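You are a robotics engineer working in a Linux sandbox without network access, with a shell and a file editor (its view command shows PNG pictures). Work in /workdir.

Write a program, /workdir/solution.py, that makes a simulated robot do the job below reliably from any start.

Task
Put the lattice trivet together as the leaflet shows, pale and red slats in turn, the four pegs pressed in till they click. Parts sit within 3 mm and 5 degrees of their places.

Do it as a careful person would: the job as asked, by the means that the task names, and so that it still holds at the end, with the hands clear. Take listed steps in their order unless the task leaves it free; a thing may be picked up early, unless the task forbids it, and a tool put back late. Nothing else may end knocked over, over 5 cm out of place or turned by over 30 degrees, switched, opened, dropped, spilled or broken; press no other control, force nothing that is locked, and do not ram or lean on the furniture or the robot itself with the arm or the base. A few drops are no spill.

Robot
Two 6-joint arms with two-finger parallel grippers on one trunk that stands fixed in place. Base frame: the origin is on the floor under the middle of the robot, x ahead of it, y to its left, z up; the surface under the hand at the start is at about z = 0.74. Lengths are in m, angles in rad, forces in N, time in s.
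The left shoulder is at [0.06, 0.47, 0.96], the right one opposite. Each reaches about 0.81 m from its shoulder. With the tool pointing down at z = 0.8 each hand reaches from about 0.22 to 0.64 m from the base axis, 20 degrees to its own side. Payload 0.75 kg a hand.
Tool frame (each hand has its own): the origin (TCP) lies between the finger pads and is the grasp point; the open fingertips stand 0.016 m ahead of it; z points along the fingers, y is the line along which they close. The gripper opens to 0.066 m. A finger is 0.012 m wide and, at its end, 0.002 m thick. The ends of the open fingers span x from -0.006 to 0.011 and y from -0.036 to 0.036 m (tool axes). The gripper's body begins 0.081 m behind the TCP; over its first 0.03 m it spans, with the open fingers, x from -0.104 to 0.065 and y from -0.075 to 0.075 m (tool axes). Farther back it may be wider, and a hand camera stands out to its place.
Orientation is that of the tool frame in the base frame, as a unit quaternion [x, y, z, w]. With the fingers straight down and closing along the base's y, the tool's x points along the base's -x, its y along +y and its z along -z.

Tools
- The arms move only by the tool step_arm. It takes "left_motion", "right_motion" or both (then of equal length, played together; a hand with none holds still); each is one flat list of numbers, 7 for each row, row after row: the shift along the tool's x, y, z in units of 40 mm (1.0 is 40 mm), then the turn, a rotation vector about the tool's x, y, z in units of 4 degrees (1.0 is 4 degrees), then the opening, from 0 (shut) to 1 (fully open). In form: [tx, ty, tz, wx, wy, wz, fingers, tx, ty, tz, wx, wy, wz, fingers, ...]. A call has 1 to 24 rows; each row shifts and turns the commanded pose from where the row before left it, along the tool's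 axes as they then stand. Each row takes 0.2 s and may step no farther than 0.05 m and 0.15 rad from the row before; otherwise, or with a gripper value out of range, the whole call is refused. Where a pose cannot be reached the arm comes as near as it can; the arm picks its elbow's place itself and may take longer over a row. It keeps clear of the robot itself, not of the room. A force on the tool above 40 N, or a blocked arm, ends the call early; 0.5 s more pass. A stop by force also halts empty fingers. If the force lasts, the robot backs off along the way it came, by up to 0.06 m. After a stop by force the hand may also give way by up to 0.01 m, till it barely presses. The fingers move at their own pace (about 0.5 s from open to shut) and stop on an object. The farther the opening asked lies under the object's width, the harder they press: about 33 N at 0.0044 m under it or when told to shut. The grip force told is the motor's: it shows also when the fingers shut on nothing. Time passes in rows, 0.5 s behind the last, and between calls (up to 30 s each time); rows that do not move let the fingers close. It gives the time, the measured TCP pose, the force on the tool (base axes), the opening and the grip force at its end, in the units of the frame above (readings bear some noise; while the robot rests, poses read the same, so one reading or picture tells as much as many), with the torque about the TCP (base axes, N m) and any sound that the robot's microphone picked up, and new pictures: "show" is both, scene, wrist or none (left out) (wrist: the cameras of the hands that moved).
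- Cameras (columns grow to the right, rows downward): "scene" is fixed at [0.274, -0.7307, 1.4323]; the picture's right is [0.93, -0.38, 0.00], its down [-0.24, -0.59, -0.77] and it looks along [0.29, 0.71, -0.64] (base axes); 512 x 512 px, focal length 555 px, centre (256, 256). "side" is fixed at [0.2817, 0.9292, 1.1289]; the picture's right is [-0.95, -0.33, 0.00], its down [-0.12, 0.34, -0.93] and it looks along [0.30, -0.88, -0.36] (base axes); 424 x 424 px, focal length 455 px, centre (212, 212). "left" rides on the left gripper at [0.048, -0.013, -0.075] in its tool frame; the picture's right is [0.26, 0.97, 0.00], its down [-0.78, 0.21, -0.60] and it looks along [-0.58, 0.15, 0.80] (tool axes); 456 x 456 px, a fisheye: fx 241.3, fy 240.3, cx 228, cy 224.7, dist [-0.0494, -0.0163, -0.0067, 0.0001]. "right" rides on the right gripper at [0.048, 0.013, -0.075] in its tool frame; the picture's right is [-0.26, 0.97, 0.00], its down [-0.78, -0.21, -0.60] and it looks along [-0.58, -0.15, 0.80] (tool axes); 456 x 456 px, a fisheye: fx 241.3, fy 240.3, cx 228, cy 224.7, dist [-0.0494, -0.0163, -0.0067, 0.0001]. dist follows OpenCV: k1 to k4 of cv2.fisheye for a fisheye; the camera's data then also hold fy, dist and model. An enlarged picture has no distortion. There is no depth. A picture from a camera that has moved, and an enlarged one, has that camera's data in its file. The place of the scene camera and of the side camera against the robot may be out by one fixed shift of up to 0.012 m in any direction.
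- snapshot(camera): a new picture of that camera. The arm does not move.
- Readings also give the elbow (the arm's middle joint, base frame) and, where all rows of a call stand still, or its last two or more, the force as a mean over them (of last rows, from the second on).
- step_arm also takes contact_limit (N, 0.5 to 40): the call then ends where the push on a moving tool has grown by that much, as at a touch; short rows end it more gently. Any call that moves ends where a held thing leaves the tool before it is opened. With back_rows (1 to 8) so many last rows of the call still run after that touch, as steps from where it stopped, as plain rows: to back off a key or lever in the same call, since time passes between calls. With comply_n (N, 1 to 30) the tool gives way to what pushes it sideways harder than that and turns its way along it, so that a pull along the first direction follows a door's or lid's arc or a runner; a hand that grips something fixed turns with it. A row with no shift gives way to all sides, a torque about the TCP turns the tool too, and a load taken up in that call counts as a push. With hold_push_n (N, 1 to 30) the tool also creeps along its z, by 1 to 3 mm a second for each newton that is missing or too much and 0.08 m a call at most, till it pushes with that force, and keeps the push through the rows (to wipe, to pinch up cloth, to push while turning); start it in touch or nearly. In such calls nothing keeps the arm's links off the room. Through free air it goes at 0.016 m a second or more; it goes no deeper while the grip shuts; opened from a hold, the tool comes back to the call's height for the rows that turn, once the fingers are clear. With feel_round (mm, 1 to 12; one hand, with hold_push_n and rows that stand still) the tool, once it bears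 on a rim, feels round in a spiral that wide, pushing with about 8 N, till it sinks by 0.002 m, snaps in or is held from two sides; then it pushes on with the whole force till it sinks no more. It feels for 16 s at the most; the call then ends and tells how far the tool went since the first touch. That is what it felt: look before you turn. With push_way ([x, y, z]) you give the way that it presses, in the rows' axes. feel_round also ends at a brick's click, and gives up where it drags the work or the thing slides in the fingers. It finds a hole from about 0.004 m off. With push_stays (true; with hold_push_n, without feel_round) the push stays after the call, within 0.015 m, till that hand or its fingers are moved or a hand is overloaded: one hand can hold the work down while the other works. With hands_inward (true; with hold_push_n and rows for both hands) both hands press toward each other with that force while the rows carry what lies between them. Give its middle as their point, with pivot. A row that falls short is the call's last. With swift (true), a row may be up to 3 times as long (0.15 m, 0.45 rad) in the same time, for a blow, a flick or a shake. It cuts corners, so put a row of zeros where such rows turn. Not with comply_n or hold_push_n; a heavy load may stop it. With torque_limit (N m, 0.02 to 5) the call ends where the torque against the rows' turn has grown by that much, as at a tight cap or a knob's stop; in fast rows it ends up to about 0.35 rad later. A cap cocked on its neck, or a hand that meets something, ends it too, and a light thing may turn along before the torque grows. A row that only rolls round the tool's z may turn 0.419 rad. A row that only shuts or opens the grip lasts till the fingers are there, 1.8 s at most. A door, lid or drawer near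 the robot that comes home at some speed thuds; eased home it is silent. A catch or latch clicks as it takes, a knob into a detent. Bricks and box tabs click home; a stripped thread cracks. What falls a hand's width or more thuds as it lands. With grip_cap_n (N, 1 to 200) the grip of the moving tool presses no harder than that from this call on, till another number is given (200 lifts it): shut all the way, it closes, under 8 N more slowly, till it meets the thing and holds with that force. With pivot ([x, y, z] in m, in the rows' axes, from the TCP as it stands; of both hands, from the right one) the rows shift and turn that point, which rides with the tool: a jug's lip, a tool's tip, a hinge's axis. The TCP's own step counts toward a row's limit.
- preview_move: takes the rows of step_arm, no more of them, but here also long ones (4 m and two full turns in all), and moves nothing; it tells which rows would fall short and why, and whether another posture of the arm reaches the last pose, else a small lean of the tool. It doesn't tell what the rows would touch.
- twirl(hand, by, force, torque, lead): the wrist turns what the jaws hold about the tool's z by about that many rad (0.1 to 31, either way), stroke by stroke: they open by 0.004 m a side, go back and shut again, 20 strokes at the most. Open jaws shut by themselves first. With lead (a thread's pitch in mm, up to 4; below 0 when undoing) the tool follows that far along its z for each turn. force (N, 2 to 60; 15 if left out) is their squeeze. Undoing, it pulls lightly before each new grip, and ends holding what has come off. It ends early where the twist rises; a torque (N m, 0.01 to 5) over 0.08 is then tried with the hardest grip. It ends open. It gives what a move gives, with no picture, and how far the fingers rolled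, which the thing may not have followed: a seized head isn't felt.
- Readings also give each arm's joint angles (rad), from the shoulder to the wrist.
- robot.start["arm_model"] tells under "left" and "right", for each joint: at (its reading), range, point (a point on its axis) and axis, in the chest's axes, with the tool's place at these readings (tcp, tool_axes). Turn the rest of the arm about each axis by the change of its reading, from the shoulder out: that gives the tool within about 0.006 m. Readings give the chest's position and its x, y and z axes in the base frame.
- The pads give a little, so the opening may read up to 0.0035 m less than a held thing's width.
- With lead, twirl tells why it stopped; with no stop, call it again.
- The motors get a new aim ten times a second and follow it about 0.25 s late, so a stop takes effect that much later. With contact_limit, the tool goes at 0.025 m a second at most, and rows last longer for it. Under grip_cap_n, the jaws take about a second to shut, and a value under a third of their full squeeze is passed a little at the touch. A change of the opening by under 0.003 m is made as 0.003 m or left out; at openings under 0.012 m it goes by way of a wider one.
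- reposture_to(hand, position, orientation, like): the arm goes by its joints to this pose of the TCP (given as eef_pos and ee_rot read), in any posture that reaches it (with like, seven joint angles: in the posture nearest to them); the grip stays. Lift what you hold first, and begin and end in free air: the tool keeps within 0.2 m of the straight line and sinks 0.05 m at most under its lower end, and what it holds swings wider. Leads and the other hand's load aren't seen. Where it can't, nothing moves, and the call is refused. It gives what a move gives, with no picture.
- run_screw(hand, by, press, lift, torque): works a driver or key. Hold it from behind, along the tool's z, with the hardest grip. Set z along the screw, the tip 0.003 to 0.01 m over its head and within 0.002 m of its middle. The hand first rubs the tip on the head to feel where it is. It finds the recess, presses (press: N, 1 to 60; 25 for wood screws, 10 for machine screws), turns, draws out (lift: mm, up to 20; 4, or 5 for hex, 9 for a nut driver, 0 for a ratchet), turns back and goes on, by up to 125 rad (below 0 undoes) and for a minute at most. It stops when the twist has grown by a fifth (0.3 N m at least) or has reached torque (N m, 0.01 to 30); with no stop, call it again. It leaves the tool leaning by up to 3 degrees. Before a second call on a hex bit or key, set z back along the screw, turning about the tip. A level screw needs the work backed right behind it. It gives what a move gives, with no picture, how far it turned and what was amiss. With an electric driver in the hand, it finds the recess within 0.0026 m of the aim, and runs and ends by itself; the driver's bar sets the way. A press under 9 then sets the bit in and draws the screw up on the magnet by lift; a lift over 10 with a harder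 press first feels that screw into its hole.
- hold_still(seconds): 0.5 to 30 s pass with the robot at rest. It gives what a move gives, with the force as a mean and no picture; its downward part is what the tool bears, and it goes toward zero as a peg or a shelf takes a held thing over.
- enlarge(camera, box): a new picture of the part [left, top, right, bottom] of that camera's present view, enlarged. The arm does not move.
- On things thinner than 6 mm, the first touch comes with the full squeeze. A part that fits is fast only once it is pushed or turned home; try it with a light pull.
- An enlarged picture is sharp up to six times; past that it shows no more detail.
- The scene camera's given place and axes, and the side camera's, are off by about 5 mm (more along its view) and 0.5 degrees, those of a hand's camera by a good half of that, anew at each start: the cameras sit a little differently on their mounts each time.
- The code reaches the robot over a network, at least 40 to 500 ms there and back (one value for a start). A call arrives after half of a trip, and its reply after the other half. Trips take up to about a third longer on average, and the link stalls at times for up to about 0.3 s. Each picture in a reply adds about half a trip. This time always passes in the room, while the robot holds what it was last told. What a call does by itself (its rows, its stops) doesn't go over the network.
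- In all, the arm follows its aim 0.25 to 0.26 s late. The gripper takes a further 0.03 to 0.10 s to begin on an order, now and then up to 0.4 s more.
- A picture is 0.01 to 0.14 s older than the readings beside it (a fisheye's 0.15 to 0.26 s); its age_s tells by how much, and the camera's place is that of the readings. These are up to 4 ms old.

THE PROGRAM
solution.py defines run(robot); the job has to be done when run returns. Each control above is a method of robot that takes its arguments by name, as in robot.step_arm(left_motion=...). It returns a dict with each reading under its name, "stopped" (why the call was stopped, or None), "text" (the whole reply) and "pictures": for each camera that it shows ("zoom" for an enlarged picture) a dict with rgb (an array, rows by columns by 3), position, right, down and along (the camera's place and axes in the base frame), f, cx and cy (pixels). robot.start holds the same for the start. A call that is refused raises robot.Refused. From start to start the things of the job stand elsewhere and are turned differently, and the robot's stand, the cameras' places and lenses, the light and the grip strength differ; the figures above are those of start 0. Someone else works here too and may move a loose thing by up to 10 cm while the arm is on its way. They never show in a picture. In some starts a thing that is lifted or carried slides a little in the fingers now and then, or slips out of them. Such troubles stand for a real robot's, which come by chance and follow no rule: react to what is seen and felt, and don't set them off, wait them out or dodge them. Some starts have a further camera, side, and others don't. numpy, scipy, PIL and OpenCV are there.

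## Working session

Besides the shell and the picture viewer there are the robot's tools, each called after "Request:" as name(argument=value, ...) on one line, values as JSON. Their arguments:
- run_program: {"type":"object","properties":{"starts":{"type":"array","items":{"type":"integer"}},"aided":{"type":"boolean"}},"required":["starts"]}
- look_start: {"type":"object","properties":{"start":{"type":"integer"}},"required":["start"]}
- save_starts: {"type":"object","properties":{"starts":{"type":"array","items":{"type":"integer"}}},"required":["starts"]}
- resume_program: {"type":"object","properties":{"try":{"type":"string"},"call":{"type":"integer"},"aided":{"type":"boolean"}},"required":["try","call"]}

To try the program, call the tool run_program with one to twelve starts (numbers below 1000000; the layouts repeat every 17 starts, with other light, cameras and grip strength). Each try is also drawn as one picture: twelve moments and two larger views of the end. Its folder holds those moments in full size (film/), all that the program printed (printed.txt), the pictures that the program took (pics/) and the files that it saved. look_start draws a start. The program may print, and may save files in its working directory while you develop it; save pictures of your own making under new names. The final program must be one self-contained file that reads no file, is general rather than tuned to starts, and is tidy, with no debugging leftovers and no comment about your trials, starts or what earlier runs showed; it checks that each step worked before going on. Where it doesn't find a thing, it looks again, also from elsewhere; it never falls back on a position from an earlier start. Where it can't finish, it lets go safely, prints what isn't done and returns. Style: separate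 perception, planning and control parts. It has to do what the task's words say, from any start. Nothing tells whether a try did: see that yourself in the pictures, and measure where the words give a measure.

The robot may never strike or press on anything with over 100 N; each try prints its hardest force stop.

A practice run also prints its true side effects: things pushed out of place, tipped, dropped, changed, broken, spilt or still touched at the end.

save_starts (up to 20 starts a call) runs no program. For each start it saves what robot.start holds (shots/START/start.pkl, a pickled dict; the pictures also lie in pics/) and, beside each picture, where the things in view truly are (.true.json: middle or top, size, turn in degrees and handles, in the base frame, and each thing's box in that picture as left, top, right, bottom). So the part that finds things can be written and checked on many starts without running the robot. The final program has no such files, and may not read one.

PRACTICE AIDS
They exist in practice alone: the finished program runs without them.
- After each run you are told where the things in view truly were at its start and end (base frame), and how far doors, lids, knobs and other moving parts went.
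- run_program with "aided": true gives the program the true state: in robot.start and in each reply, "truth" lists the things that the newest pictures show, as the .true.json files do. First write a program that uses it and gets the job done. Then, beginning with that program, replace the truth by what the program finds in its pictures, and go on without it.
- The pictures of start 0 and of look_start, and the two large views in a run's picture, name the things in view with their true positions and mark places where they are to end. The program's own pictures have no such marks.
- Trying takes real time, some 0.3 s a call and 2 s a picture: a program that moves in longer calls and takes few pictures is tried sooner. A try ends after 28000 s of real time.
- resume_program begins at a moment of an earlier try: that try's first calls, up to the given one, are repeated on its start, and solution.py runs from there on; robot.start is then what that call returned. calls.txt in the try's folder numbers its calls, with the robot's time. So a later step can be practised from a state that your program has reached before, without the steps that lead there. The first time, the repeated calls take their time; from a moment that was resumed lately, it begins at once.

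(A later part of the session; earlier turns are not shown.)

```bash
cd /workdir; cat src/p2_picture.py
```

```text
# =============================================================================
# Perception: pictures
# =============================================================================

def camera_pose(data):
    axes = np.array([data["right"], data["down"], data["along"]]).T
    return pose(Rotation.from_matrix(axes).as_matrix(), data["position"])


class Lens:
    """Maps between points in a camera's frame and its pixels."""

    def __init__(self, data):
        self.size = data["rgb"].shape[0]
        self.focal = np.array([data["f"], data.get("fy", data["f"])])
        self.centre = np.array([data["cx"], data["cy"]])
        self.distortion = np.r_[1, data["dist"]] if data.get("model") == "fisheye" else None

    def project(self, points):
        if self.distortion is None:
            scale = 1 / np.maximum(points[..., 2], 1e-4)
        else:
            radius = norm(points[..., :2]) + 1e-12
            angle = np.minimum(np.arctan2(radius, points[..., 2]), 1.3)
            scale = angle * np.polyval(self.distortion[::-1], angle ** 2) / radius
        return points[..., :2] * scale[..., None] * self.focal + self.centre

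    def open_pixels(self, mount, gap, margin):
        """The pixels that show more than the fingers and the rim of the lens."""
        mask = np.zeros((self.size, self.size), np.uint8)
        if self.distortion is None:
            mask[:] = 1
        else:
            cv2.circle(mask, tuple(int(c) for c in self.centre), int(0.97 * self.focal[0]), 1, -1)
            mask[int(self.centre[1] + 0.7 * self.focal[1]):] = 0
        heights = np.sort(np.r_[FINGER[:, 0], -0.005, -0.06])
        corners = apply(inverse(mount), finger_corners(gap, heights).reshape(-1, 3)).reshape(2, -1, 4, 3)
        for finger in corners:
            for a, b in zip(finger, finger[1:]):
                ends = np.vstack([a, b])
                pixels = self.project((ends[:, None] + ends[None]).reshape(-1, 3) / 2)
                cv2.fillConvexPoly(mask, cv2.convexHull(np.clip(pixels, -5000, 5000).astype(np.int32)), 0)
        mask[[0, -1]] = mask[:, [0, -1]] = 0
        return cv2.distanceTransform(mask, cv2.DIST_L2, 3) > margin


def sample(image, pixels, interpolation=cv2.INTER_LINEAR):
    """An image's values at pixel positions; zero outside of it."""
    pixels = np.asarray(pixels - 0.5, np.float32)
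    return cv2.remap(image, pixels if pixels.ndim == 3 else pixels[None], None, interpolation).reshape(
        pixels.shape[:-1] + image.shape[2:])


# How much a pixel looks like each material, as weights of its log red, green and blue.
CUES = {
    "grey": (-1.0, 0.0, 1.0),
    "dark": (0.8, -1.9, 0.75),
    "red": (1.0, -1.6, 0.5),
    "pale": (-1.5, 1.0, 1.1),
    "brass": (0.3, 0.7, -1.3),
}


class Picture:
    """A hand camera's picture. Its pose follows the arm's latest calibration."""

    def __init__(self, arm, data, calibrated=True):
        self.arm, self.joints, self.lens = arm, arm.joints, Lens(data)
        self.data, self.rgb = data, data["rgb"]
        self.light = cv2.GaussianBlur((self.rgb.astype(np.float32) / 255) ** 2.2, (0, 0), 0.7)
        self.log = np.log(cv2.GaussianBlur(self.rgb.astype(np.float32), (0, 0), 0.7) + 12)
        margin = self.lens.focal[0] * (0.017 if calibrated else 0.06)
        self.usable = self.lens.open_pixels(arm.mount, arm.gap, margin).astype(np.uint8)
        self.cues = {material: self.log @ np.float32(weights) for material, weights in CUES.items()}

    @property
    def pose(self):
        return self.arm.kinematics.tool(self.joints) @ self.arm.mount

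    def edginess(self):
        """How strong an edge runs near each pixel, for eight directions of its normal."""
        down, right = np.gradient(self.log, axis=(0, 1))
        maps = []
        for angle in np.arange(8) * np.pi / 8:
            slope = norm(right * np.float32(np.cos(angle)) + down * np.float32(np.sin(angle))) * self.usable
            slope = cv2.dilate(slope / (slope + 0.08), np.ones((3, 3)))
            maps.append(cv2.GaussianBlur(slope, (0, 0), 1) - 0.5 * cv2.GaussianBlur(slope, (0, 0), 6))
        return np.array(maps)

    def pixels(self, points):
        return self.lens.project(apply(inverse(self.pose), points))

    def shows(self, points):
        return sample(self.usable, self.pixels(points), cv2.INTER_NEAREST) > 0


# =============================================================================
# Perception: fitting a shape's edges
# =============================================================================

class EdgeSamples:
    """The edges of a shape that a picture should show, and where it does show them."""

    def __init__(self, picture, shape, where, around):
        self.picture, self.material = picture, shape.material
        self.to_camera = inverse(picture.pose) @ where
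        eye = inverse(self.to_camera)[:3, 3]
        edges = shape.edges_from(eye)
        facing = [((eye - edges[:, :3]) * edges[:, i:i + 3]).sum(1) >= 0 for i in (6, 9)]
        edges = edges[np.where(edges[:, 12] > 0, facing[0] | facing[1], facing[0] & facing[1])]
        edges = edges[first_hit(eye, edges[:, :3], shape.boxes + np.array([[3e-4], [-3e-4]])) > 1]
        self.whole_length = edges[:, 13].sum()
        seen = picture.shows(apply(where, edges[:, :3])) if len(edges) else np.zeros(0, bool)
        for other in around:
            to_other = inverse(other.pose) @ where
            grown = other.shape.boxes + np.array([[-4e-4], [4e-4]])
            seen &= first_hit(apply(to_other, eye[None])[0], apply(to_other, edges[:, :3]), grown) > 1
        self.points, tangents, self.lengths = edges[seen, :3], edges[seen, 3:6], edges[seen, 13]
        across = np.cross(tangents, unit(eye - self.points))
        self.lengths = self.lengths * norm(across)
        across = unit(across)
        self.pixels = self.project(self.points)
        along = unit(self.project(self.points + 1e-4 * tangents) - self.pixels)
        moved = (self.project(self.points + 1e-4 * across) - self.pixels) / 1e-4
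        normals = moved - along * (moved * along).sum(1)[:, None]
        self.normals, self.scales = unit(normals), norm(normals)
        self.jacobian = np.c_[np.cross(self.points, across), across] * self.scales[:, None]
        sides = [shape.covers(eye, self.points + way * 8e-4 * across) for way in (1, -1)]
        self.polarity = sides[0].astype(int) - sides[1]

    def project(self, points):
        return self.picture.lens.project(apply(self.to_camera, points))

    def search(self, width, by_material):
        """Offset and strength of the picture's edge near each sample."""
        step = max(0.5, width / 5)
        offsets = np.arange(-int(3 * width / step) - 3, int(3 * width / step) + 4) * step
        lines = self.pixels[:, None] + offsets[None, :, None] * self.normals[:, None]
        if by_material:
            slope = np.gradient(sample(self.picture.cues[self.material], lines), axis=1)
            slope = np.maximum(slope * self.polarity[:, None], 0)
        else:
            light = sample(self.picture.light, lines)
            slope = 0.4 * norm(np.gradient(light, axis=1) / (light.mean(1, keepdims=True) + 0.01))
        slope = slope / step * sample(self.picture.usable, lines, cv2.INTER_NEAREST)
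        weights = (slope * np.exp(-0.25 * (offsets / width) ** 2)) ** 4
        return (weights @ offsets) / (weights.sum(1) + 1e-30), weights.max(1) ** 0.25

    def contrast(self):
        """How much more the shape's side of each sample looks like its material."""
        steps = np.array([-2.2, 2.2])[None, :, None] * self.normals[:, None]
        cue = sample(self.picture.cues[self.material], self.pixels[:, None] + steps)
        return (cue[:, 1] - cue[:, 0]) * self.polarity


def likely_poses(picture, guess, poses, count, around=()):
    """Those of many poses near a guess whose edges agree best with a picture, and differ."""
    edges = EdgeSamples(picture, guess.shape, guess.pose, around)
    some = np.s_[::1 + len(edges.points) // 200]
    pixels = picture.lens.project(apply(inverse(picture.pose) @ poses, edges.points[some]))
    columns, rows = np.moveaxis(np.clip(pixels, 0, picture.lens.size - 1).astype(int), -1, 0)
    directions = np.round(np.arctan2(*edges.normals[some].T[::-1]) * 8 / np.pi).astype(int) % 8
    weights = np.bincount(directions)[directions] ** -0.5
    scores, chosen = picture.edginess[directions, rows, columns] @ weights, []
    while len(chosen) < count and len(weights):
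        best = np.argmax(scores)
        chosen.append(poses[best])
        scores[norm(pixels - pixels[best]).max(1) < 5] = -np.inf
    return chosen


def widths_from(pixels):
    """Ever narrower search widths for a first guess that may be this far off."""
    return list(np.geomspace(max(pixels, 2), 1.7, int(4 * np.log(max(pixels, 2) / 1.7)) + 2)) + [1.4, 1.2, 1.2]


def fit_edges(pictures, guess, pixels, spread, around=(), axes=np.eye(3)):
    """Fits a thing to pictures; spread is the guess's doubt in turn and shift along axes."""
    shape, where = guess.shape, guess.pose
    into_axes = np.kron(np.eye(2), axes.T @ where[:3, :3]) / np.asarray(spread)[:, None]
    prior = into_axes.T @ into_axes
    for width in widths_from(pixels):
        information, pull = prior.copy(), prior @ twist_of(inverse(where) @ guess.pose)
        found = []
        for picture in pictures:
            edges = EdgeSamples(picture, shape, where, around)
            if len(edges.points) > 5:
                offsets, strengths = edges.search(width, width > 1.5)
                found.append((edges, offsets, np.minimum(strengths / 0.05, 1)))
        if not found:
            return Thing(shape, guess.pose, 0)
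        jacobian = np.vstack([edges.jacobian for edges, _, _ in found])
        offsets, strengths = [np.concatenate([item[i] for item in found]) for i in (1, 2)]
        step = np.zeros(6)
        for robustness in (1.5, 0.6, 0.35):
            misses = offsets - jacobian @ step
            weighted = jacobian.T * strengths / (1 + (misses / (robustness * width)) ** 2) / (0.8 * width) ** 2
            step = np.linalg.solve(information + weighted @ jacobian, pull + weighted @ offsets)
        where = where @ nudge(step)
    matches = strengths * np.exp(-(misses / 0.8) ** 2)
    lengths = np.concatenate([edges.lengths for edges, _, _ in found])
    outline = np.concatenate([edges.polarity != 0 for edges, _, _ in found]) * lengths
    contrast = np.concatenate([np.clip(edges.contrast() / 0.12, 0, 1) for edges, _, _ in found])
    thing = Thing(shape, where, outline @ (np.sqrt(matches) * contrast) / (outline.sum() + 1e-9))
    thing.evidence = lengths @ (matches - 0.35)
    thing.seen = max(edges.lengths.sum() / edges.whole_length for edges, _, _ in found)
    thing.information = weighted @ jacobian
    return thing


# =============================================================================
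# Perception: finding things on the table
# =============================================================================

MAP_CORNER, MAP_CELL, MAP_SHAPE = np.array([0.10, -0.70]), 0.002, (400, 700)


def map_points(height):
    rows, columns = np.indices(MAP_SHAPE) * MAP_CELL
    return np.dstack([rows + MAP_CORNER[0], columns + MAP_CORNER[1], np.full(MAP_SHAPE, height)])


def from_above(picture, image, height):
    """An image of a picture laid onto a level plane, and where it holds there."""
    points = map_points(height)
    pixels = picture.pixels(points)
    steep = unit(picture.pose[:3, 3] - points)[..., 2] > 0.55
    return sample(image, pixels), sample(picture.usable, pixels, cv2.INTER_NEAREST) * steep.astype(np.float32)


def stencil(half_sizes, yaw, reach):
    """A turned rectangle on the map's grid."""
    rows, columns = (np.indices((2 * reach + 1,) * 2) - reach) * MAP_CELL
    local = np.dstack([rows, columns]) @ turn(yaw * Z)[:2, :2]
    return np.clip((half_sizes - np.abs(local)) / MAP_CELL + 0.5, 0, 1).prod(-1).astype(np.float32)


def peaks(scores, least, count, apart):
    """The cells of the best scores that lie apart from each other."""
    best = (scores > least) & (scores == cv2.dilate(scores, np.ones((2 * int(apart / MAP_CELL) + 1,) * 2)))
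    return sorted(map(tuple, np.argwhere(best)), key=lambda cell: -scores[cell])[:count]


def find_rectangles(cue, holds, half_sizes, border, least, count, apart):
    """Places (x, y, yaw) where a rectangle on the map stands out from its border."""
    half_sizes = np.asarray(half_sizes)
    reach = int(norm(half_sizes + border) / MAP_CELL) + 1
    rows, columns = np.nonzero(holds)
    if not len(rows):
        return []
    window = np.s_[rows.min():rows.max() + 1, columns.min():columns.max() + 1]
    layers = np.dstack([cue * holds, holds])[window]
    yaws = np.linspace(0, np.pi, int(np.pi * half_sizes[0] / min(border, half_sizes[1]) / 1.2) + 1, endpoint=False)
    scores = []
    for yaw in yaws:
        inner = stencil(half_sizes, yaw, reach)
        means, shares = [], 1
        for kernel in (inner, stencil(half_sizes + border, yaw, reach) - inner):
            total = cv2.filter2D(layers, -1, kernel / kernel.sum(), borderType=cv2.BORDER_CONSTANT)
            means.append(total[..., 0] / np.maximum(total[..., 1], 0.05))
            shares = np.minimum(shares, total[..., 1])
        scores.append((means[0] - means[1]) * np.clip(1.4 * shares - 0.3, 0, 1))
    corner = MAP_CORNER + np.array([rows.min(), columns.min()]) * MAP_CELL
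    return [(*(corner + np.array(cell) * MAP_CELL), yaws[np.argmax([score[cell] for score in scores])])
            for cell in peaks(np.max(scores, 0), least, count, apart)]


def find_frame(picture, contents=()):
    """The frame as one picture shows it, or None; contents are the parts in its own frame."""
    cue, holds = from_above(picture, picture.cues["grey"], TABLE + 0.012)
    found = []
    for x, y, yaw in find_rectangles(cue, holds, FRAME.INNER, 0.016, 0.05, 3, 0.04):
        frame = Thing(FRAME, flat_pose(x, y, TABLE + FRAME_HEIGHT, yaw))
        for pixels in (14, 4):
            frame = fit_frame([picture], frame.pose, pixels, contents)
        found.append(frame)
    return max((frame for frame in found if is_sure(frame)), key=lambda frame: frame.evidence, default=None)


def fit_frame(pictures, where, pixels, contents=(), around=(), spread=(0.06,) * 3 + (0.02,) * 3):
    around = [Thing(part.shape, where @ part.pose) for part in contents] + list(around)
    return fit_edges(pictures, Thing(FRAME, where), pixels, spread, around)


def is_sure(thing):
    return thing.score > 0.6 and thing.seen > 0.3


def fit_resting(pictures, guess, pixels, around):
    """Fits a thing that is taken to rest as the guess does."""
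    tilt = 0.04 if guess.shape is PEG else 0.01
    return fit_edges(pictures, guess, pixels, (tilt, tilt, 0.15, 0.015, 0.015, 0.0015), around)


def fit_held(picture, guess):
    """Fits a thing that lies flat between the pads of the picture's hand, and may have slid."""
    tool, grid = picture.arm.tool, np.arange(-5, 6) * 0.0016
    x, z, pitch = combinations(grid, grid[1:-1], np.arange(-14, 15) * (0.06 if guess.shape is PEG else 0.016))
    pad = tool @ shift(FINGERTIP - 0.006 * Z)
    poses = pad @ flat_pose(x, 0, z, 0) @ spin(Y, pitch) @ inverse(pad) @ guess.pose
    spread = (0.015, 0.1, 0.015, 0.004, 0.0005, 0.003)
    fits = [fit_edges([picture], Thing(guess.shape, where), 2.5, spread, axes=tool[:3, :3])
            for where in [guess.pose] + likely_poses(picture, guess, poses, 4)]
    return max(fits, key=lambda fit: fit.evidence)
```

```bash
cd /workdir; cat src/p3_calib.py src/p4_plan.py
```

```text
# =============================================================================
# Perception: calibrating the arms
# =============================================================================

def locate_camera(arm, pictures):
    """The camera's pose in the tool frame, from the open fingertips in its pictures."""
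    blend = Picture(arm, dict(pictures[0].data, rgb=np.median([picture.rgb for picture in pictures], 0)))
    blend.usable[:] = 1
    camera = arm.mount[:3, 3]
    guess = Thing(Fingertips(arm.gap, camera), arm.tool @ shift(camera))
    tips = fit_edges([blend], guess, 9, (0.004,) * 6)
    return shift(camera) @ inverse(tips.pose) @ blend.pose if tips.score > 0.6 else arm.mount


class Sighting:
    """The frame as one picture showed it, while it stood at its stay'th place."""

    JOINT_DOUBT = 0.001

    def __init__(self, picture, frame, stay):
        self.arm, self.joints, self.stay = picture.arm, picture.joints, stay
        self.in_camera = inverse(picture.pose) @ frame.pose
        tools = self.arm.kinematics.tool(self.joints + self.JOINT_DOUBT * np.eye(6))
        swings = twist_of(inverse(frame.pose) @ tools @ self.arm.mount @ self.in_camera)
        covariance = 2 * np.linalg.inv(frame.information + np.eye(6)) + swings.T @ swings + 2e-8 * np.eye(6)
        self.weight = np.linalg.cholesky(np.linalg.inv(covariance)).T

    @property
    def pose(self):
        return self.arm.kinematics.tool(self.joints) @ self.arm.mount @ self.in_camera


def calibrate(arms, sightings):
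    """Corrects the arms' kinematics; gives the frame's places and each sighting's misfit."""
    doubt = np.array([15, 8, 8, 50, 30, 30, 4, 5, 4, 4, 2, 1.5, 4, 4, 4, 1, 1, 1.5]) * 1e-3
    stays = sorted({sighting.stay for sighting in sightings})
    stay_of = np.array([stays.index(sighting.stay) for sighting in sightings])
    arm_of = np.array([arms.index(sighting.arm) for sighting in sightings])
    joints, in_camera, weights = [np.array([getattr(sighting, name) for sighting in sightings])
                                  for name in ("joints", "in_camera", "weight")]

    def unpack(values):
        models = [Kinematics(arm.side, part * doubt) for arm, part in zip(arms, values[:36].reshape(2, 18))]
        x, y, yaw = values[36:].reshape(-1, 3).T
        return models, flat_pose(x, y, TABLE + FRAME_HEIGHT, yaw)

    def misfits(values):
        models, places = unpack(values)
        cameras = np.zeros((len(sightings), 4, 4))
        for i, arm in enumerate(arms):
            cameras[arm_of == i] = models[i].tool(joints[arm_of == i]) @ arm.mount
        return (weights @ twist_of(inverse(places[stay_of]) @ cameras @ in_camera)[..., None])[..., 0]

    def residuals(values, trust):
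        return np.r_[(misfits(values) * trust[:, None]).ravel(), values[:36]]

    lasts = {sighting.stay: sighting.pose for sighting in sightings}
    values = np.r_[np.zeros(36), np.ravel([[*lasts[stay][:2, 3], yaw_of(lasts[stay])] for stay in stays])]
    trust = np.ones(len(sightings))
    for limit in (30, 10, 5, 4):
        values = least_squares(residuals, values, args=(trust,), loss="soft_l1", f_scale=2, x_scale="jac",
                               max_nfev=8).x
        trust = 1 / (1 + (norm(misfits(values)) / limit) ** 4)
    models, places = unpack(values)
    for arm, model in zip(arms, models):
        arm.kinematics = model
    return dict(zip(stays, places)), norm(misfits(values))


# =============================================================================
# Planning: clearance, routes and views
# =============================================================================

EASY_STRETCH, FULL_STRETCH = 0.555, 0.594
DOWN = spin(Y, np.pi)


@functools.lru_cache(None)
def hand_at(millimetres):
    return Hand(millimetres * MM)


def hand_for(gap):
    return hand_at(round(gap / MM))


def clearance(points, things, margins=0.0, enough=0.02, floor=TABLE):
    """How far each set of points stays from the table and the things, up to enough."""
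    flat = points.reshape(-1, 3)
    gaps = flat[:, 2] - floor
    extents = [thing.extent + np.array([[-1], [1]]) * (enough + np.max(margins)) for thing in things]
    low = np.flatnonzero(flat[:, 2] < max((extent[1, 2] for extent in extents), default=0))
    x, y, z = np.ascontiguousarray(flat[low].T)
    for thing, ((x0, y0, _), (x1, y1, z1)) in zip(things, extents):
        near = low[(z < z1) & (x > x0) & (x < x1) & (y > y0) & (y < y1)]
        local = apply(inverse(thing.pose), flat[near])
        for box in thing.shape.boxes if len(near) else ():
            gaps[near] = np.minimum(gaps[near], box_distance(local, box))
    return np.minimum((gaps.reshape(points.shape[:-1]) - margins).min(-1), enough)


def hand_clearance(tools, gap, things, **options):
    hand = hand_for(gap)
    return clearance(apply(tools, hand.points), things, hand.margins, **options)


def strain(arm, tools):
    """How hard it is for the arm to take up tool poses; infinite where it can't."""
    costs = np.full(tools.shape[:-2], np.inf)
    able = arm.kinematics.reaches(tools, FULL_STRETCH)
    joints = arm.kinematics.joints(tools[able])
    room = np.minimum(joints - JOINT_LOW, JOINT_HIGH - joints).min(-1)
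    stretch = (arm.kinematics.stretch(tools[able]) - EASY_STRETCH) / (FULL_STRETCH - EASY_STRETCH)
    costs[able] = 2 * np.maximum(stretch, 0) ** 2 + 4 * np.maximum(0.25 - room, 0) + 0.1 * np.abs(joints[:, 3])
    return costs


def plan_route(arm, goal, things):
    """Joint postures that lead to a goal with the hand and its load clear of the things."""
    start, best = arm.joints, (-np.inf, None)
    for lift in (0, 0.1, 0.2, 0.35, 0.5):
        raised = np.array([0, -lift, 0, 0, 0, 0])
        path = np.array([start, start + raised, goal + raised, goal])
        tools = arm.kinematics.tool(np.vstack([np.linspace(a, b, n) for a, b, n in zip(path, path[1:], (5, 40, 5))]))
        room = hand_clearance(tools, arm.gap, things)
        if arm.load:
            room = np.minimum(room, clearance(apply(tools @ arm.load.pose, arm.load.shape.points), things))
        spare = (room - min(0.018, room[0] - MM, room[-1] - MM)).min()
        best = max(best, (spare, path[1:] if lift else path[-1:]), key=lambda option: option[0])
        if spare >= 0:
            break
    if best[0] < -0.01:
        raise Trouble("no free way for the arm")
    return best[1]


def plan_view(arm, points, things, distance, side=Z):
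    """Joints from which the hand camera sees the points, as nearly as it can from one side."""
    centre = points.mean(0)
    yaw, lean, heading, aim = combinations(np.arange(18) * 20, (0, 15, 30, 45), np.arange(8) * 45, (5, 20, 35))
    turns = spin(Z, heading * DEG) @ spin(Y, lean * DEG) @ spin(Z, yaw * DEG) @ DOWN
    tools = shift(centre) @ turns @ shift(-arm.mount[:3, 3] - distance * turn(np.outer(-aim * DEG, Y)) @ Z)
    costs = strain(arm, tools)
    tools, costs = tools[costs < 2], costs[costs < 2]
    cameras, joints = tools @ arm.mount, arm.kinematics.joints(tools)
    free = arm.lens.open_pixels(arm.mount, FULL_OPENING, 6).astype(np.uint8)
    if len(tools):
        hidden = 1 - sample(free, arm.lens.project(apply(inverse(cameras), points)), cv2.INTER_NEAREST).mean(1)
        askew = np.arccos(np.clip(unit(cameras[:, :3, 3] - centre) @ side, -1, 1))
        costs = 0.3 * costs + 4 * hidden + askew + 0.03 * np.abs(joints - arm.joints).sum(1)
    for batch in np.array_split(np.argsort(costs), 10):
        clear = batch[hand_clearance(tools[batch], FULL_OPENING, things) >= 0.02]
        if len(clear):
            return joints[clear[0]]
    return None


def rest_posture(arm):
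    sign = arm.kinematics.sign
    return arm.kinematics.joints(flat_pose(0.34, -sign * 0.54, 1.0, -sign * 0.25) @ DOWN)


# =============================================================================
# Planning: grasps
# =============================================================================

class Grasps:
    """Tool poses in a shape's frame, the widths between the pads, and how poor each grasp is."""

    def __init__(self, poses, widths, costs):
        self.poses, self.widths, self.costs = poses, np.broadcast_to(widths, costs.shape), costs


def pinch(lean, behind):
    """The tool pointing down at a lean, with the origin this far behind its fingertips."""
    return spin(Y, lean) @ DOWN @ shift(np.multiply.outer(behind, Z) - FINGERTIP)


def pinch_top(offset, top, depth, lean):
    """The tool leaning along x, with its lowest corner this deep under the top."""
    height = top - depth + 0.006 * np.cos(lean) + FINGERTIP_HALF_WIDTH * np.abs(np.sin(lean))
    return flat_pose(offset, 0, height, 0) @ pinch(lean, 0.006)


@functools.lru_cache(None)
def grasps_of(shape):
    if shape is PEG:
        lean, behind, on_shaft = combinations(np.arange(-180, 180, 6) * DEG, np.array([3, 5, 7]) * MM, (0, 1))
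        poses = flat_pose(0, 0, -0.020 * on_shaft, 0) @ pinch(lean, behind)
        sound = (on_shaft == 0) | (np.abs(lean) > 55 * DEG)
        costs = 150 * (0.007 - behind) + 0.3 * on_shaft
        return Grasps(poses[sound], np.where(on_shaft, 0.008, 0.018)[sound], costs[sound])
    face, lean, offset = combinations(np.arange(2 if shape is END_BAR else 4), np.arange(-48, 49, 6) * DEG, shape.teeth)
    height, width = shape.size[2 - face % 2], shape.size[1 + face % 2]
    poses = spin(X, face * np.pi / 2) @ pinch_top(offset, height / 2, np.minimum(height - 0.0025, 0.013), lean)
    return Grasps(poses, width, 1.2 * lean ** 2 + 5 * (offset / shape.size[0]) ** 2)


def grasp_costs(arm, tools, widths, things, play):
    """The cost of tool poses at which the fingers stand this far open on each side."""
    costs = np.where(tools[..., 2, 2] < -0.45, strain(arm, tools), np.inf)
    for width in np.unique(widths):
        able = np.isfinite(costs) & (widths == width)
        room = hand_clearance(tools[able], width + 2 * play, things, enough=0.005)
        costs[able] += np.where(room > 0.001, 100 * (0.005 - room), np.inf)
    return costs


# =============================================================================
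# Planning: from where a part lies to its place
# =============================================================================

PICK_PLAY, RELEASE_PLAY, HANDOVER_PLAY = 0.003, 0.002, 0.006
HANDOVER_COST = 2.5
MEETING_SPOT = np.array([0.36, 0, 0.89])


def release_place(scene, step):
    """Where the hand lets go of a step's part: pegs are pressed the last of their way."""
    shape, place = STEPS[step]
    return scene.frame.pose @ shift(0.007 * Z * (shape is PEG)) @ place


def fitting_options(arm, scene, steps, poses, widths):
    """For each step and way round: the part's pose, and the cost of each grasp there."""
    places = np.array([release_place(scene, step) @ STEPS[step][0].symmetries for step in steps])
    return places, grasp_costs(arm, places[:, :, None] @ poses, widths, scene.things(), RELEASE_PLAY)


def fitting_costs(arms, scene, steps):
    """For each arm, the cost of fitting the part of one of these steps with each grasp."""
    grasps = grasps_of(STEPS[steps[0]][0])
    return {arm: fitting_options(arm, scene, steps, grasps.poses, grasps.widths)[1].min((0, 1)) for arm in arms}


def plan_fitting(arm, scene, steps):
    """The cost, the step and the pose for the part in the hand."""
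    places, costs = fitting_options(arm, scene, steps, inverse(arm.load.pose)[None], arm.gap)
    best = np.unravel_index(np.argmin(costs), costs.shape)[:2]
    return costs.min(), steps[best[0]], places[best]


def meeting_tools(arm):
    """Poses in which an arm can hold a part out to the other one."""
    heading, lean, roll = combinations(np.arange(-60, 61, 20), np.arange(15, 91, 15), np.arange(18) * 20)
    turns = spin(Z, (heading + 90 * arm.kinematics.sign) * DEG) @ spin(Y, -lean * DEG) @ DOWN @ spin(Z, roll * DEG)
    tools = np.vstack([shift(MEETING_SPOT + rise * Z) @ turns for rise in (-0.03, 0.04)])
    costs = strain(arm, tools) + 3 * (tools[:, 2, 3] - MEETING_SPOT[2])
    return tools[costs < 0.6], costs[costs < 0.6]


def plan_handover(giver, taker, load, width, scene, onward, twice=True):
    """The cost from here on, the giver's pose, and the taker's grasp and its width."""
    shape, grasps = load.shape, grasps_of(load.shape)
    takes = (shape.symmetries[::1 + (shape is PEG), None] @ grasps.poses).reshape(-1, 4, 4)
    kinds = np.arange(len(takes)) % len(grasps.poses)
    later = np.minimum(onward[taker], onward[giver].min() + HANDOVER_COST if twice else np.inf)
    costs = (grasps.costs + later)[kinds]
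    costs[(load.pose @ takes)[:, 2, 2] > 0.3] = np.inf
    for gap in np.unique(grasps.widths):
        able = np.isfinite(costs) & (grasps.widths[kinds] == gap)
        room = hand_clearance(load.pose @ takes[able], gap + 2 * HANDOVER_PLAY, [Thing(hand_for(width + 0.01), pose())],
                              enough=0.012, floor=-np.inf)
        costs[able] += np.where(room > 0.003, 60 * (0.012 - room), np.inf)
    best = np.argsort(costs)[:min(150, np.isfinite(costs).sum())]
    gives, efforts = meeting_tools(giver)
    things = scene.things()
    clear = np.minimum(hand_clearance(gives, width, things), clearance(apply(gives @ load.pose, shape.points), things))
    gives, efforts = gives[clear > 0.018], efforts[clear > 0.018]
    tools = (gives @ load.pose)[:, None] @ takes[best]
    facing = taker.kinematics.sign * tools[..., 1, 2] > 0.25
    totals = np.where(facing, costs[best] + efforts[:, None], np.inf)
    totals[facing] += np.maximum(strain(taker, tools[facing]), strain(taker, tools[facing] @ shift(-0.06 * Z)))
    for _ in range(8 * totals.size and 8):
        give, take = np.unravel_index(np.argmin(totals), totals.shape)
        cost, kind = totals[give, take], kinds[best[take]]
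        if not np.isfinite(cost):
            break
        if hand_clearance(tools[give, take][None], FULL_OPENING, things)[0] < 0.015:
            totals[give, take] = np.inf
            continue
        if later[kind] < onward[taker][kind]:
            held = Thing(shape, inverse(takes[best[take]]))
            cost += plan_handover(taker, giver, held, grasps.widths[kind], scene, onward, False)[0] - later[kind]
        if np.isfinite(cost):
            return cost + HANDOVER_COST, gives[give], takes[best[take]], grasps.widths[kind]
        totals[:, kinds[best] == kind] = np.inf
    return np.inf, None, None, None


def plan_pick(arms, scene, steps):
    """The arm, the loose part, the grasp and its width that lead best to one of these steps."""
    shape = STEPS[steps[0]][0]
    grasps, onward = grasps_of(shape), fitting_costs(arms, scene, steps)
    rolls = np.array([0] if shape is PEG else [0, -8, 8, -16, 16, -24, 24]) * DEG
    poses = (spin(X, rolls)[:, None] @ shape.symmetries).reshape(-1, 1, 4, 4) @ grasps.poses
    options = []
    for arm, part in itertools.product(arms, [part for part in scene.loose if part.shape is shape]):
        tools = part.pose @ poses
        costs = grasp_costs(arm, tools, grasps.widths, scene.things(without=part), PICK_PLAY) + grasps.costs
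        costs += np.repeat(12 * np.abs(rolls), len(shape.symmetries))[:, None] + 4 * tools[..., 2, 1] ** 2
        ways, costs = costs.argmin(0), costs.min(0)
        for kind in np.flatnonzero(np.isfinite(costs)):
            choice = (arm, part, poses[ways[kind], kind], grasps.widths[kind])
            options.append((costs[kind], onward[arm][kind], kind, choice))
    best = min([(cost + later, choice) for cost, later, _, choice in options], key=lambda o: o[0], default=(np.inf,))
    tried = set()
    for cost, _, kind, (arm, part, grasp, width) in sorted(options, key=lambda option: option[0]):
        family = (arm, width, tuple(np.round(grasps.poses[kind, :3, 2] * 1.5)), round(grasps.poses[kind, 0, 3] / 0.03))
        if cost + HANDOVER_COST < best[0] - 0.3 and family not in tried and len(tried) < 8:
            tried.add(family)
            load, taker = Thing(shape, inverse(grasps.poses[kind])), arms[arm is arms[0]]
            cost += plan_handover(arm, taker, load, width, scene, onward)[0]
            best = min(best, (cost, (arm, part, grasp, width)), key=lambda option: option[0])
    if not np.isfinite(best[0]):
        raise Trouble(f"no way to bring a {shape.name} to its place")
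    return best[1]


# =============================================================================
# Planning: dragging the frame into both arms' reach
# =============================================================================
# Places on the table are complex numbers here, headings complex numbers of length one.

STROKE_STEP, STROKE_COST = 0.012, 0.6
FRICTION_RADIUS = 0.13
WALL_GRIPS = np.array([complex(x, y) for x in np.linspace(-0.1, 0.1, 7) for y in (-0.080, 0.080)])


def as_complex(points):
    return points[..., 0] + 1j * points[..., 1]


def lean_strain(arm, spots, axes, leans):
    """A quick guess of the cost to work at spots with the hand leaning along axes."""
    home = as_complex(arm.kinematics.shoulder) - spots
    along = np.abs(home if axes is None else (home * axes.conj()).real)
    costs = []
    for lean in np.array(leans) * DEG:
        back, drop = HAND * np.sin(lean), HAND * (1 - np.cos(lean))
        stretch = np.sqrt(np.abs(home) ** 2 - 2 * back * along + back ** 2 + drop ** 2)
        over = np.maximum(stretch - EASY_STRETCH, 0) / (FULL_STRETCH - EASY_STRETCH)
        costs.append(2 * over * np.minimum(over, 1) + 1.2 * lean ** 2)
    return np.min(costs, 0)


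def awkwardness(arms, spots, headings, steps):
    """How hard these steps are with the frame at these spots and headings."""
    total = 0
    for shape, place in steps:
        axes, leans = (None, (0, 25, 42)) if shape is PEG else (headings * as_complex(place[:3, 0]), (6, 20, 34))
        costs = [lean_strain(arm, spots + headings * as_complex(place[:3, 3]), axes, leans) for arm in arms]
        by_hand = {"runner": (0, 1.5), "end bar": (0, 0), "peg": (0, 0)}.get(shape.name, (1.5, 0))
        total = total + np.minimum(costs[0] + by_hand[0], costs[1] + by_hand[1])
    return total


def room_map(table, things):
    """How far each cell of the map lies from the things and the table's edge."""
    free = table.astype(np.uint8)
    for thing in things:
        cells = (thing.points[:, 1::-1] - MAP_CORNER[::-1]) / MAP_CELL
        cv2.fillConvexPoly(free, cv2.convexHull(np.round(cells).astype(np.int32)), 0)
    return cv2.distanceTransform(free, cv2.DIST_L2, 5) * MAP_CELL


def room_at(room, spots):
    cells = (spots - complex(*MAP_CORNER)) / MAP_CELL + (0.5 + 0.5j)
    return room[np.clip(cells.real.astype(int), 0, MAP_SHAPE[0] - 1), np.clip(cells.imag.astype(int), 0, MAP_SHAPE[1] - 1)]


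def strokes_from(arms, spot, heading, room):
    """Every straight pull at the frame's wall that is free: its grip, its way and its effort."""
    outline = np.unique(as_complex(box_points(FRAME.bounds, 0.02)))
    outline = outline[(np.abs(outline.real) > 0.144) | (np.abs(outline.imag) > 0.084)]
    least = min(0.008, room_at(room, spot + heading * outline).min())
    grips, pulls = combinations(WALL_GRIPS, STROKE_STEP * np.exp(1j * np.arange(24) * 15 * DEG))
    headings = np.full((len(grips), 1), heading)
    for _ in range(16):
        swing = ((headings[:, -1] * grips).conj() * pulls).imag / (FRICTION_RADIUS ** 2 + np.abs(grips) ** 2)
        headings = np.c_[headings, headings[:, -1] * np.exp(1j * swing)]
    hands = (spot + heading * grips)[:, None] + np.outer(pulls, np.arange(17))
    spots = hands - headings * grips[:, None]
    efforts = np.min([np.maximum.accumulate(lean_strain(arm, hands, headings, (0, 15, 30)), 1) for arm in arms], 0)
    gaps = room_at(room, spots[..., None] + headings[..., None] * outline).min(-1)
    free = np.logical_and.accumulate((gaps >= least) & (efforts < 1.6), 1)
    stroke, length = np.nonzero(free[:, 2:])
    length += 2
    efforts = 0.3 * efforts[stroke, length] + 40 * np.maximum(0.02 - gaps[stroke, length], 0) ** 1.2
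    ways = [(grips[i], spots[i, :n + 1], headings[i, :n + 1]) for i, n in zip(stroke, length)]
    return ways, spots[stroke, length], headings[stroke, length], efforts


def plan_drags(arms, place, steps, room):
    """Series of up to three strokes with what they cost, best first; one is to leave the frame be."""
    spot, heading = as_complex(place[:3, 3]), as_complex(place[:3, 0])
    plans = [(awkwardness(arms, np.array([spot]), np.array([heading]), steps)[0], [])]
    beam = [(0, [], spot, heading)]
    for _ in range(3):
        grown = {}
        for spent, strokes, spot, heading in beam:
            ways, spots, headings, efforts = strokes_from(arms, spot, heading, room)
            costs = spent + STROKE_COST + efforts + awkwardness(arms, spots, headings, steps)
            for i in np.argsort(costs)[:400]:
                cell = (np.round(spots[i] / 0.02), round(np.angle(headings[i] ** 2) / (16 * DEG)))
                if costs[i] < grown.get(cell, [np.inf])[0]:
                    grown[cell] = (costs[i], spent + STROKE_COST + efforts[i], strokes + [ways[i]], spots[i], headings[i])
        best = sorted(grown.values(), key=lambda entry: entry[0])[:24]
        plans += [(entry[0], entry[2]) for entry in best]
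        beam = [entry[1:] for entry in best]
    return sorted(plans, key=lambda plan: plan[0])


def stroke_places(stroke):
    _, spots, headings = stroke
    return flat_pose(spots.real, spots.imag, TABLE + FRAME_HEIGHT, np.angle(headings))


def plan_stroke(arms, stroke, scene):
    """The arm and its tool poses for a stroke, or None."""
    places, grip = stroke_places(stroke), stroke[0]
    flips, leans = combinations((0, np.pi), np.arange(-36, 37, 6) * DEG)
    grasps = flat_pose(grip.real, grip.imag, 0, flips) @ pinch_top(0, 0, 0.015, leans)
    tools = places @ grasps[:, None]
    options = []
    for arm in arms:
        costs = grasp_costs(arm, tools, 0.010, scene.things(without=scene.frame, fitted=False), 0.003).max(1)
        costs += grasp_costs(arm, tools[:, 0], 0.010, scene.things(), 0.003) + leans ** 2
        costs[np.ptp(arm.kinematics.joints(tools), axis=1).max(1) > 2.5] = np.inf
        options.append((costs.min(), arm, tools[np.argmin(costs)]))
    cost, arm, tools = min(options, key=lambda option: option[0])
    return (arm, tools) if np.isfinite(cost) else None
```

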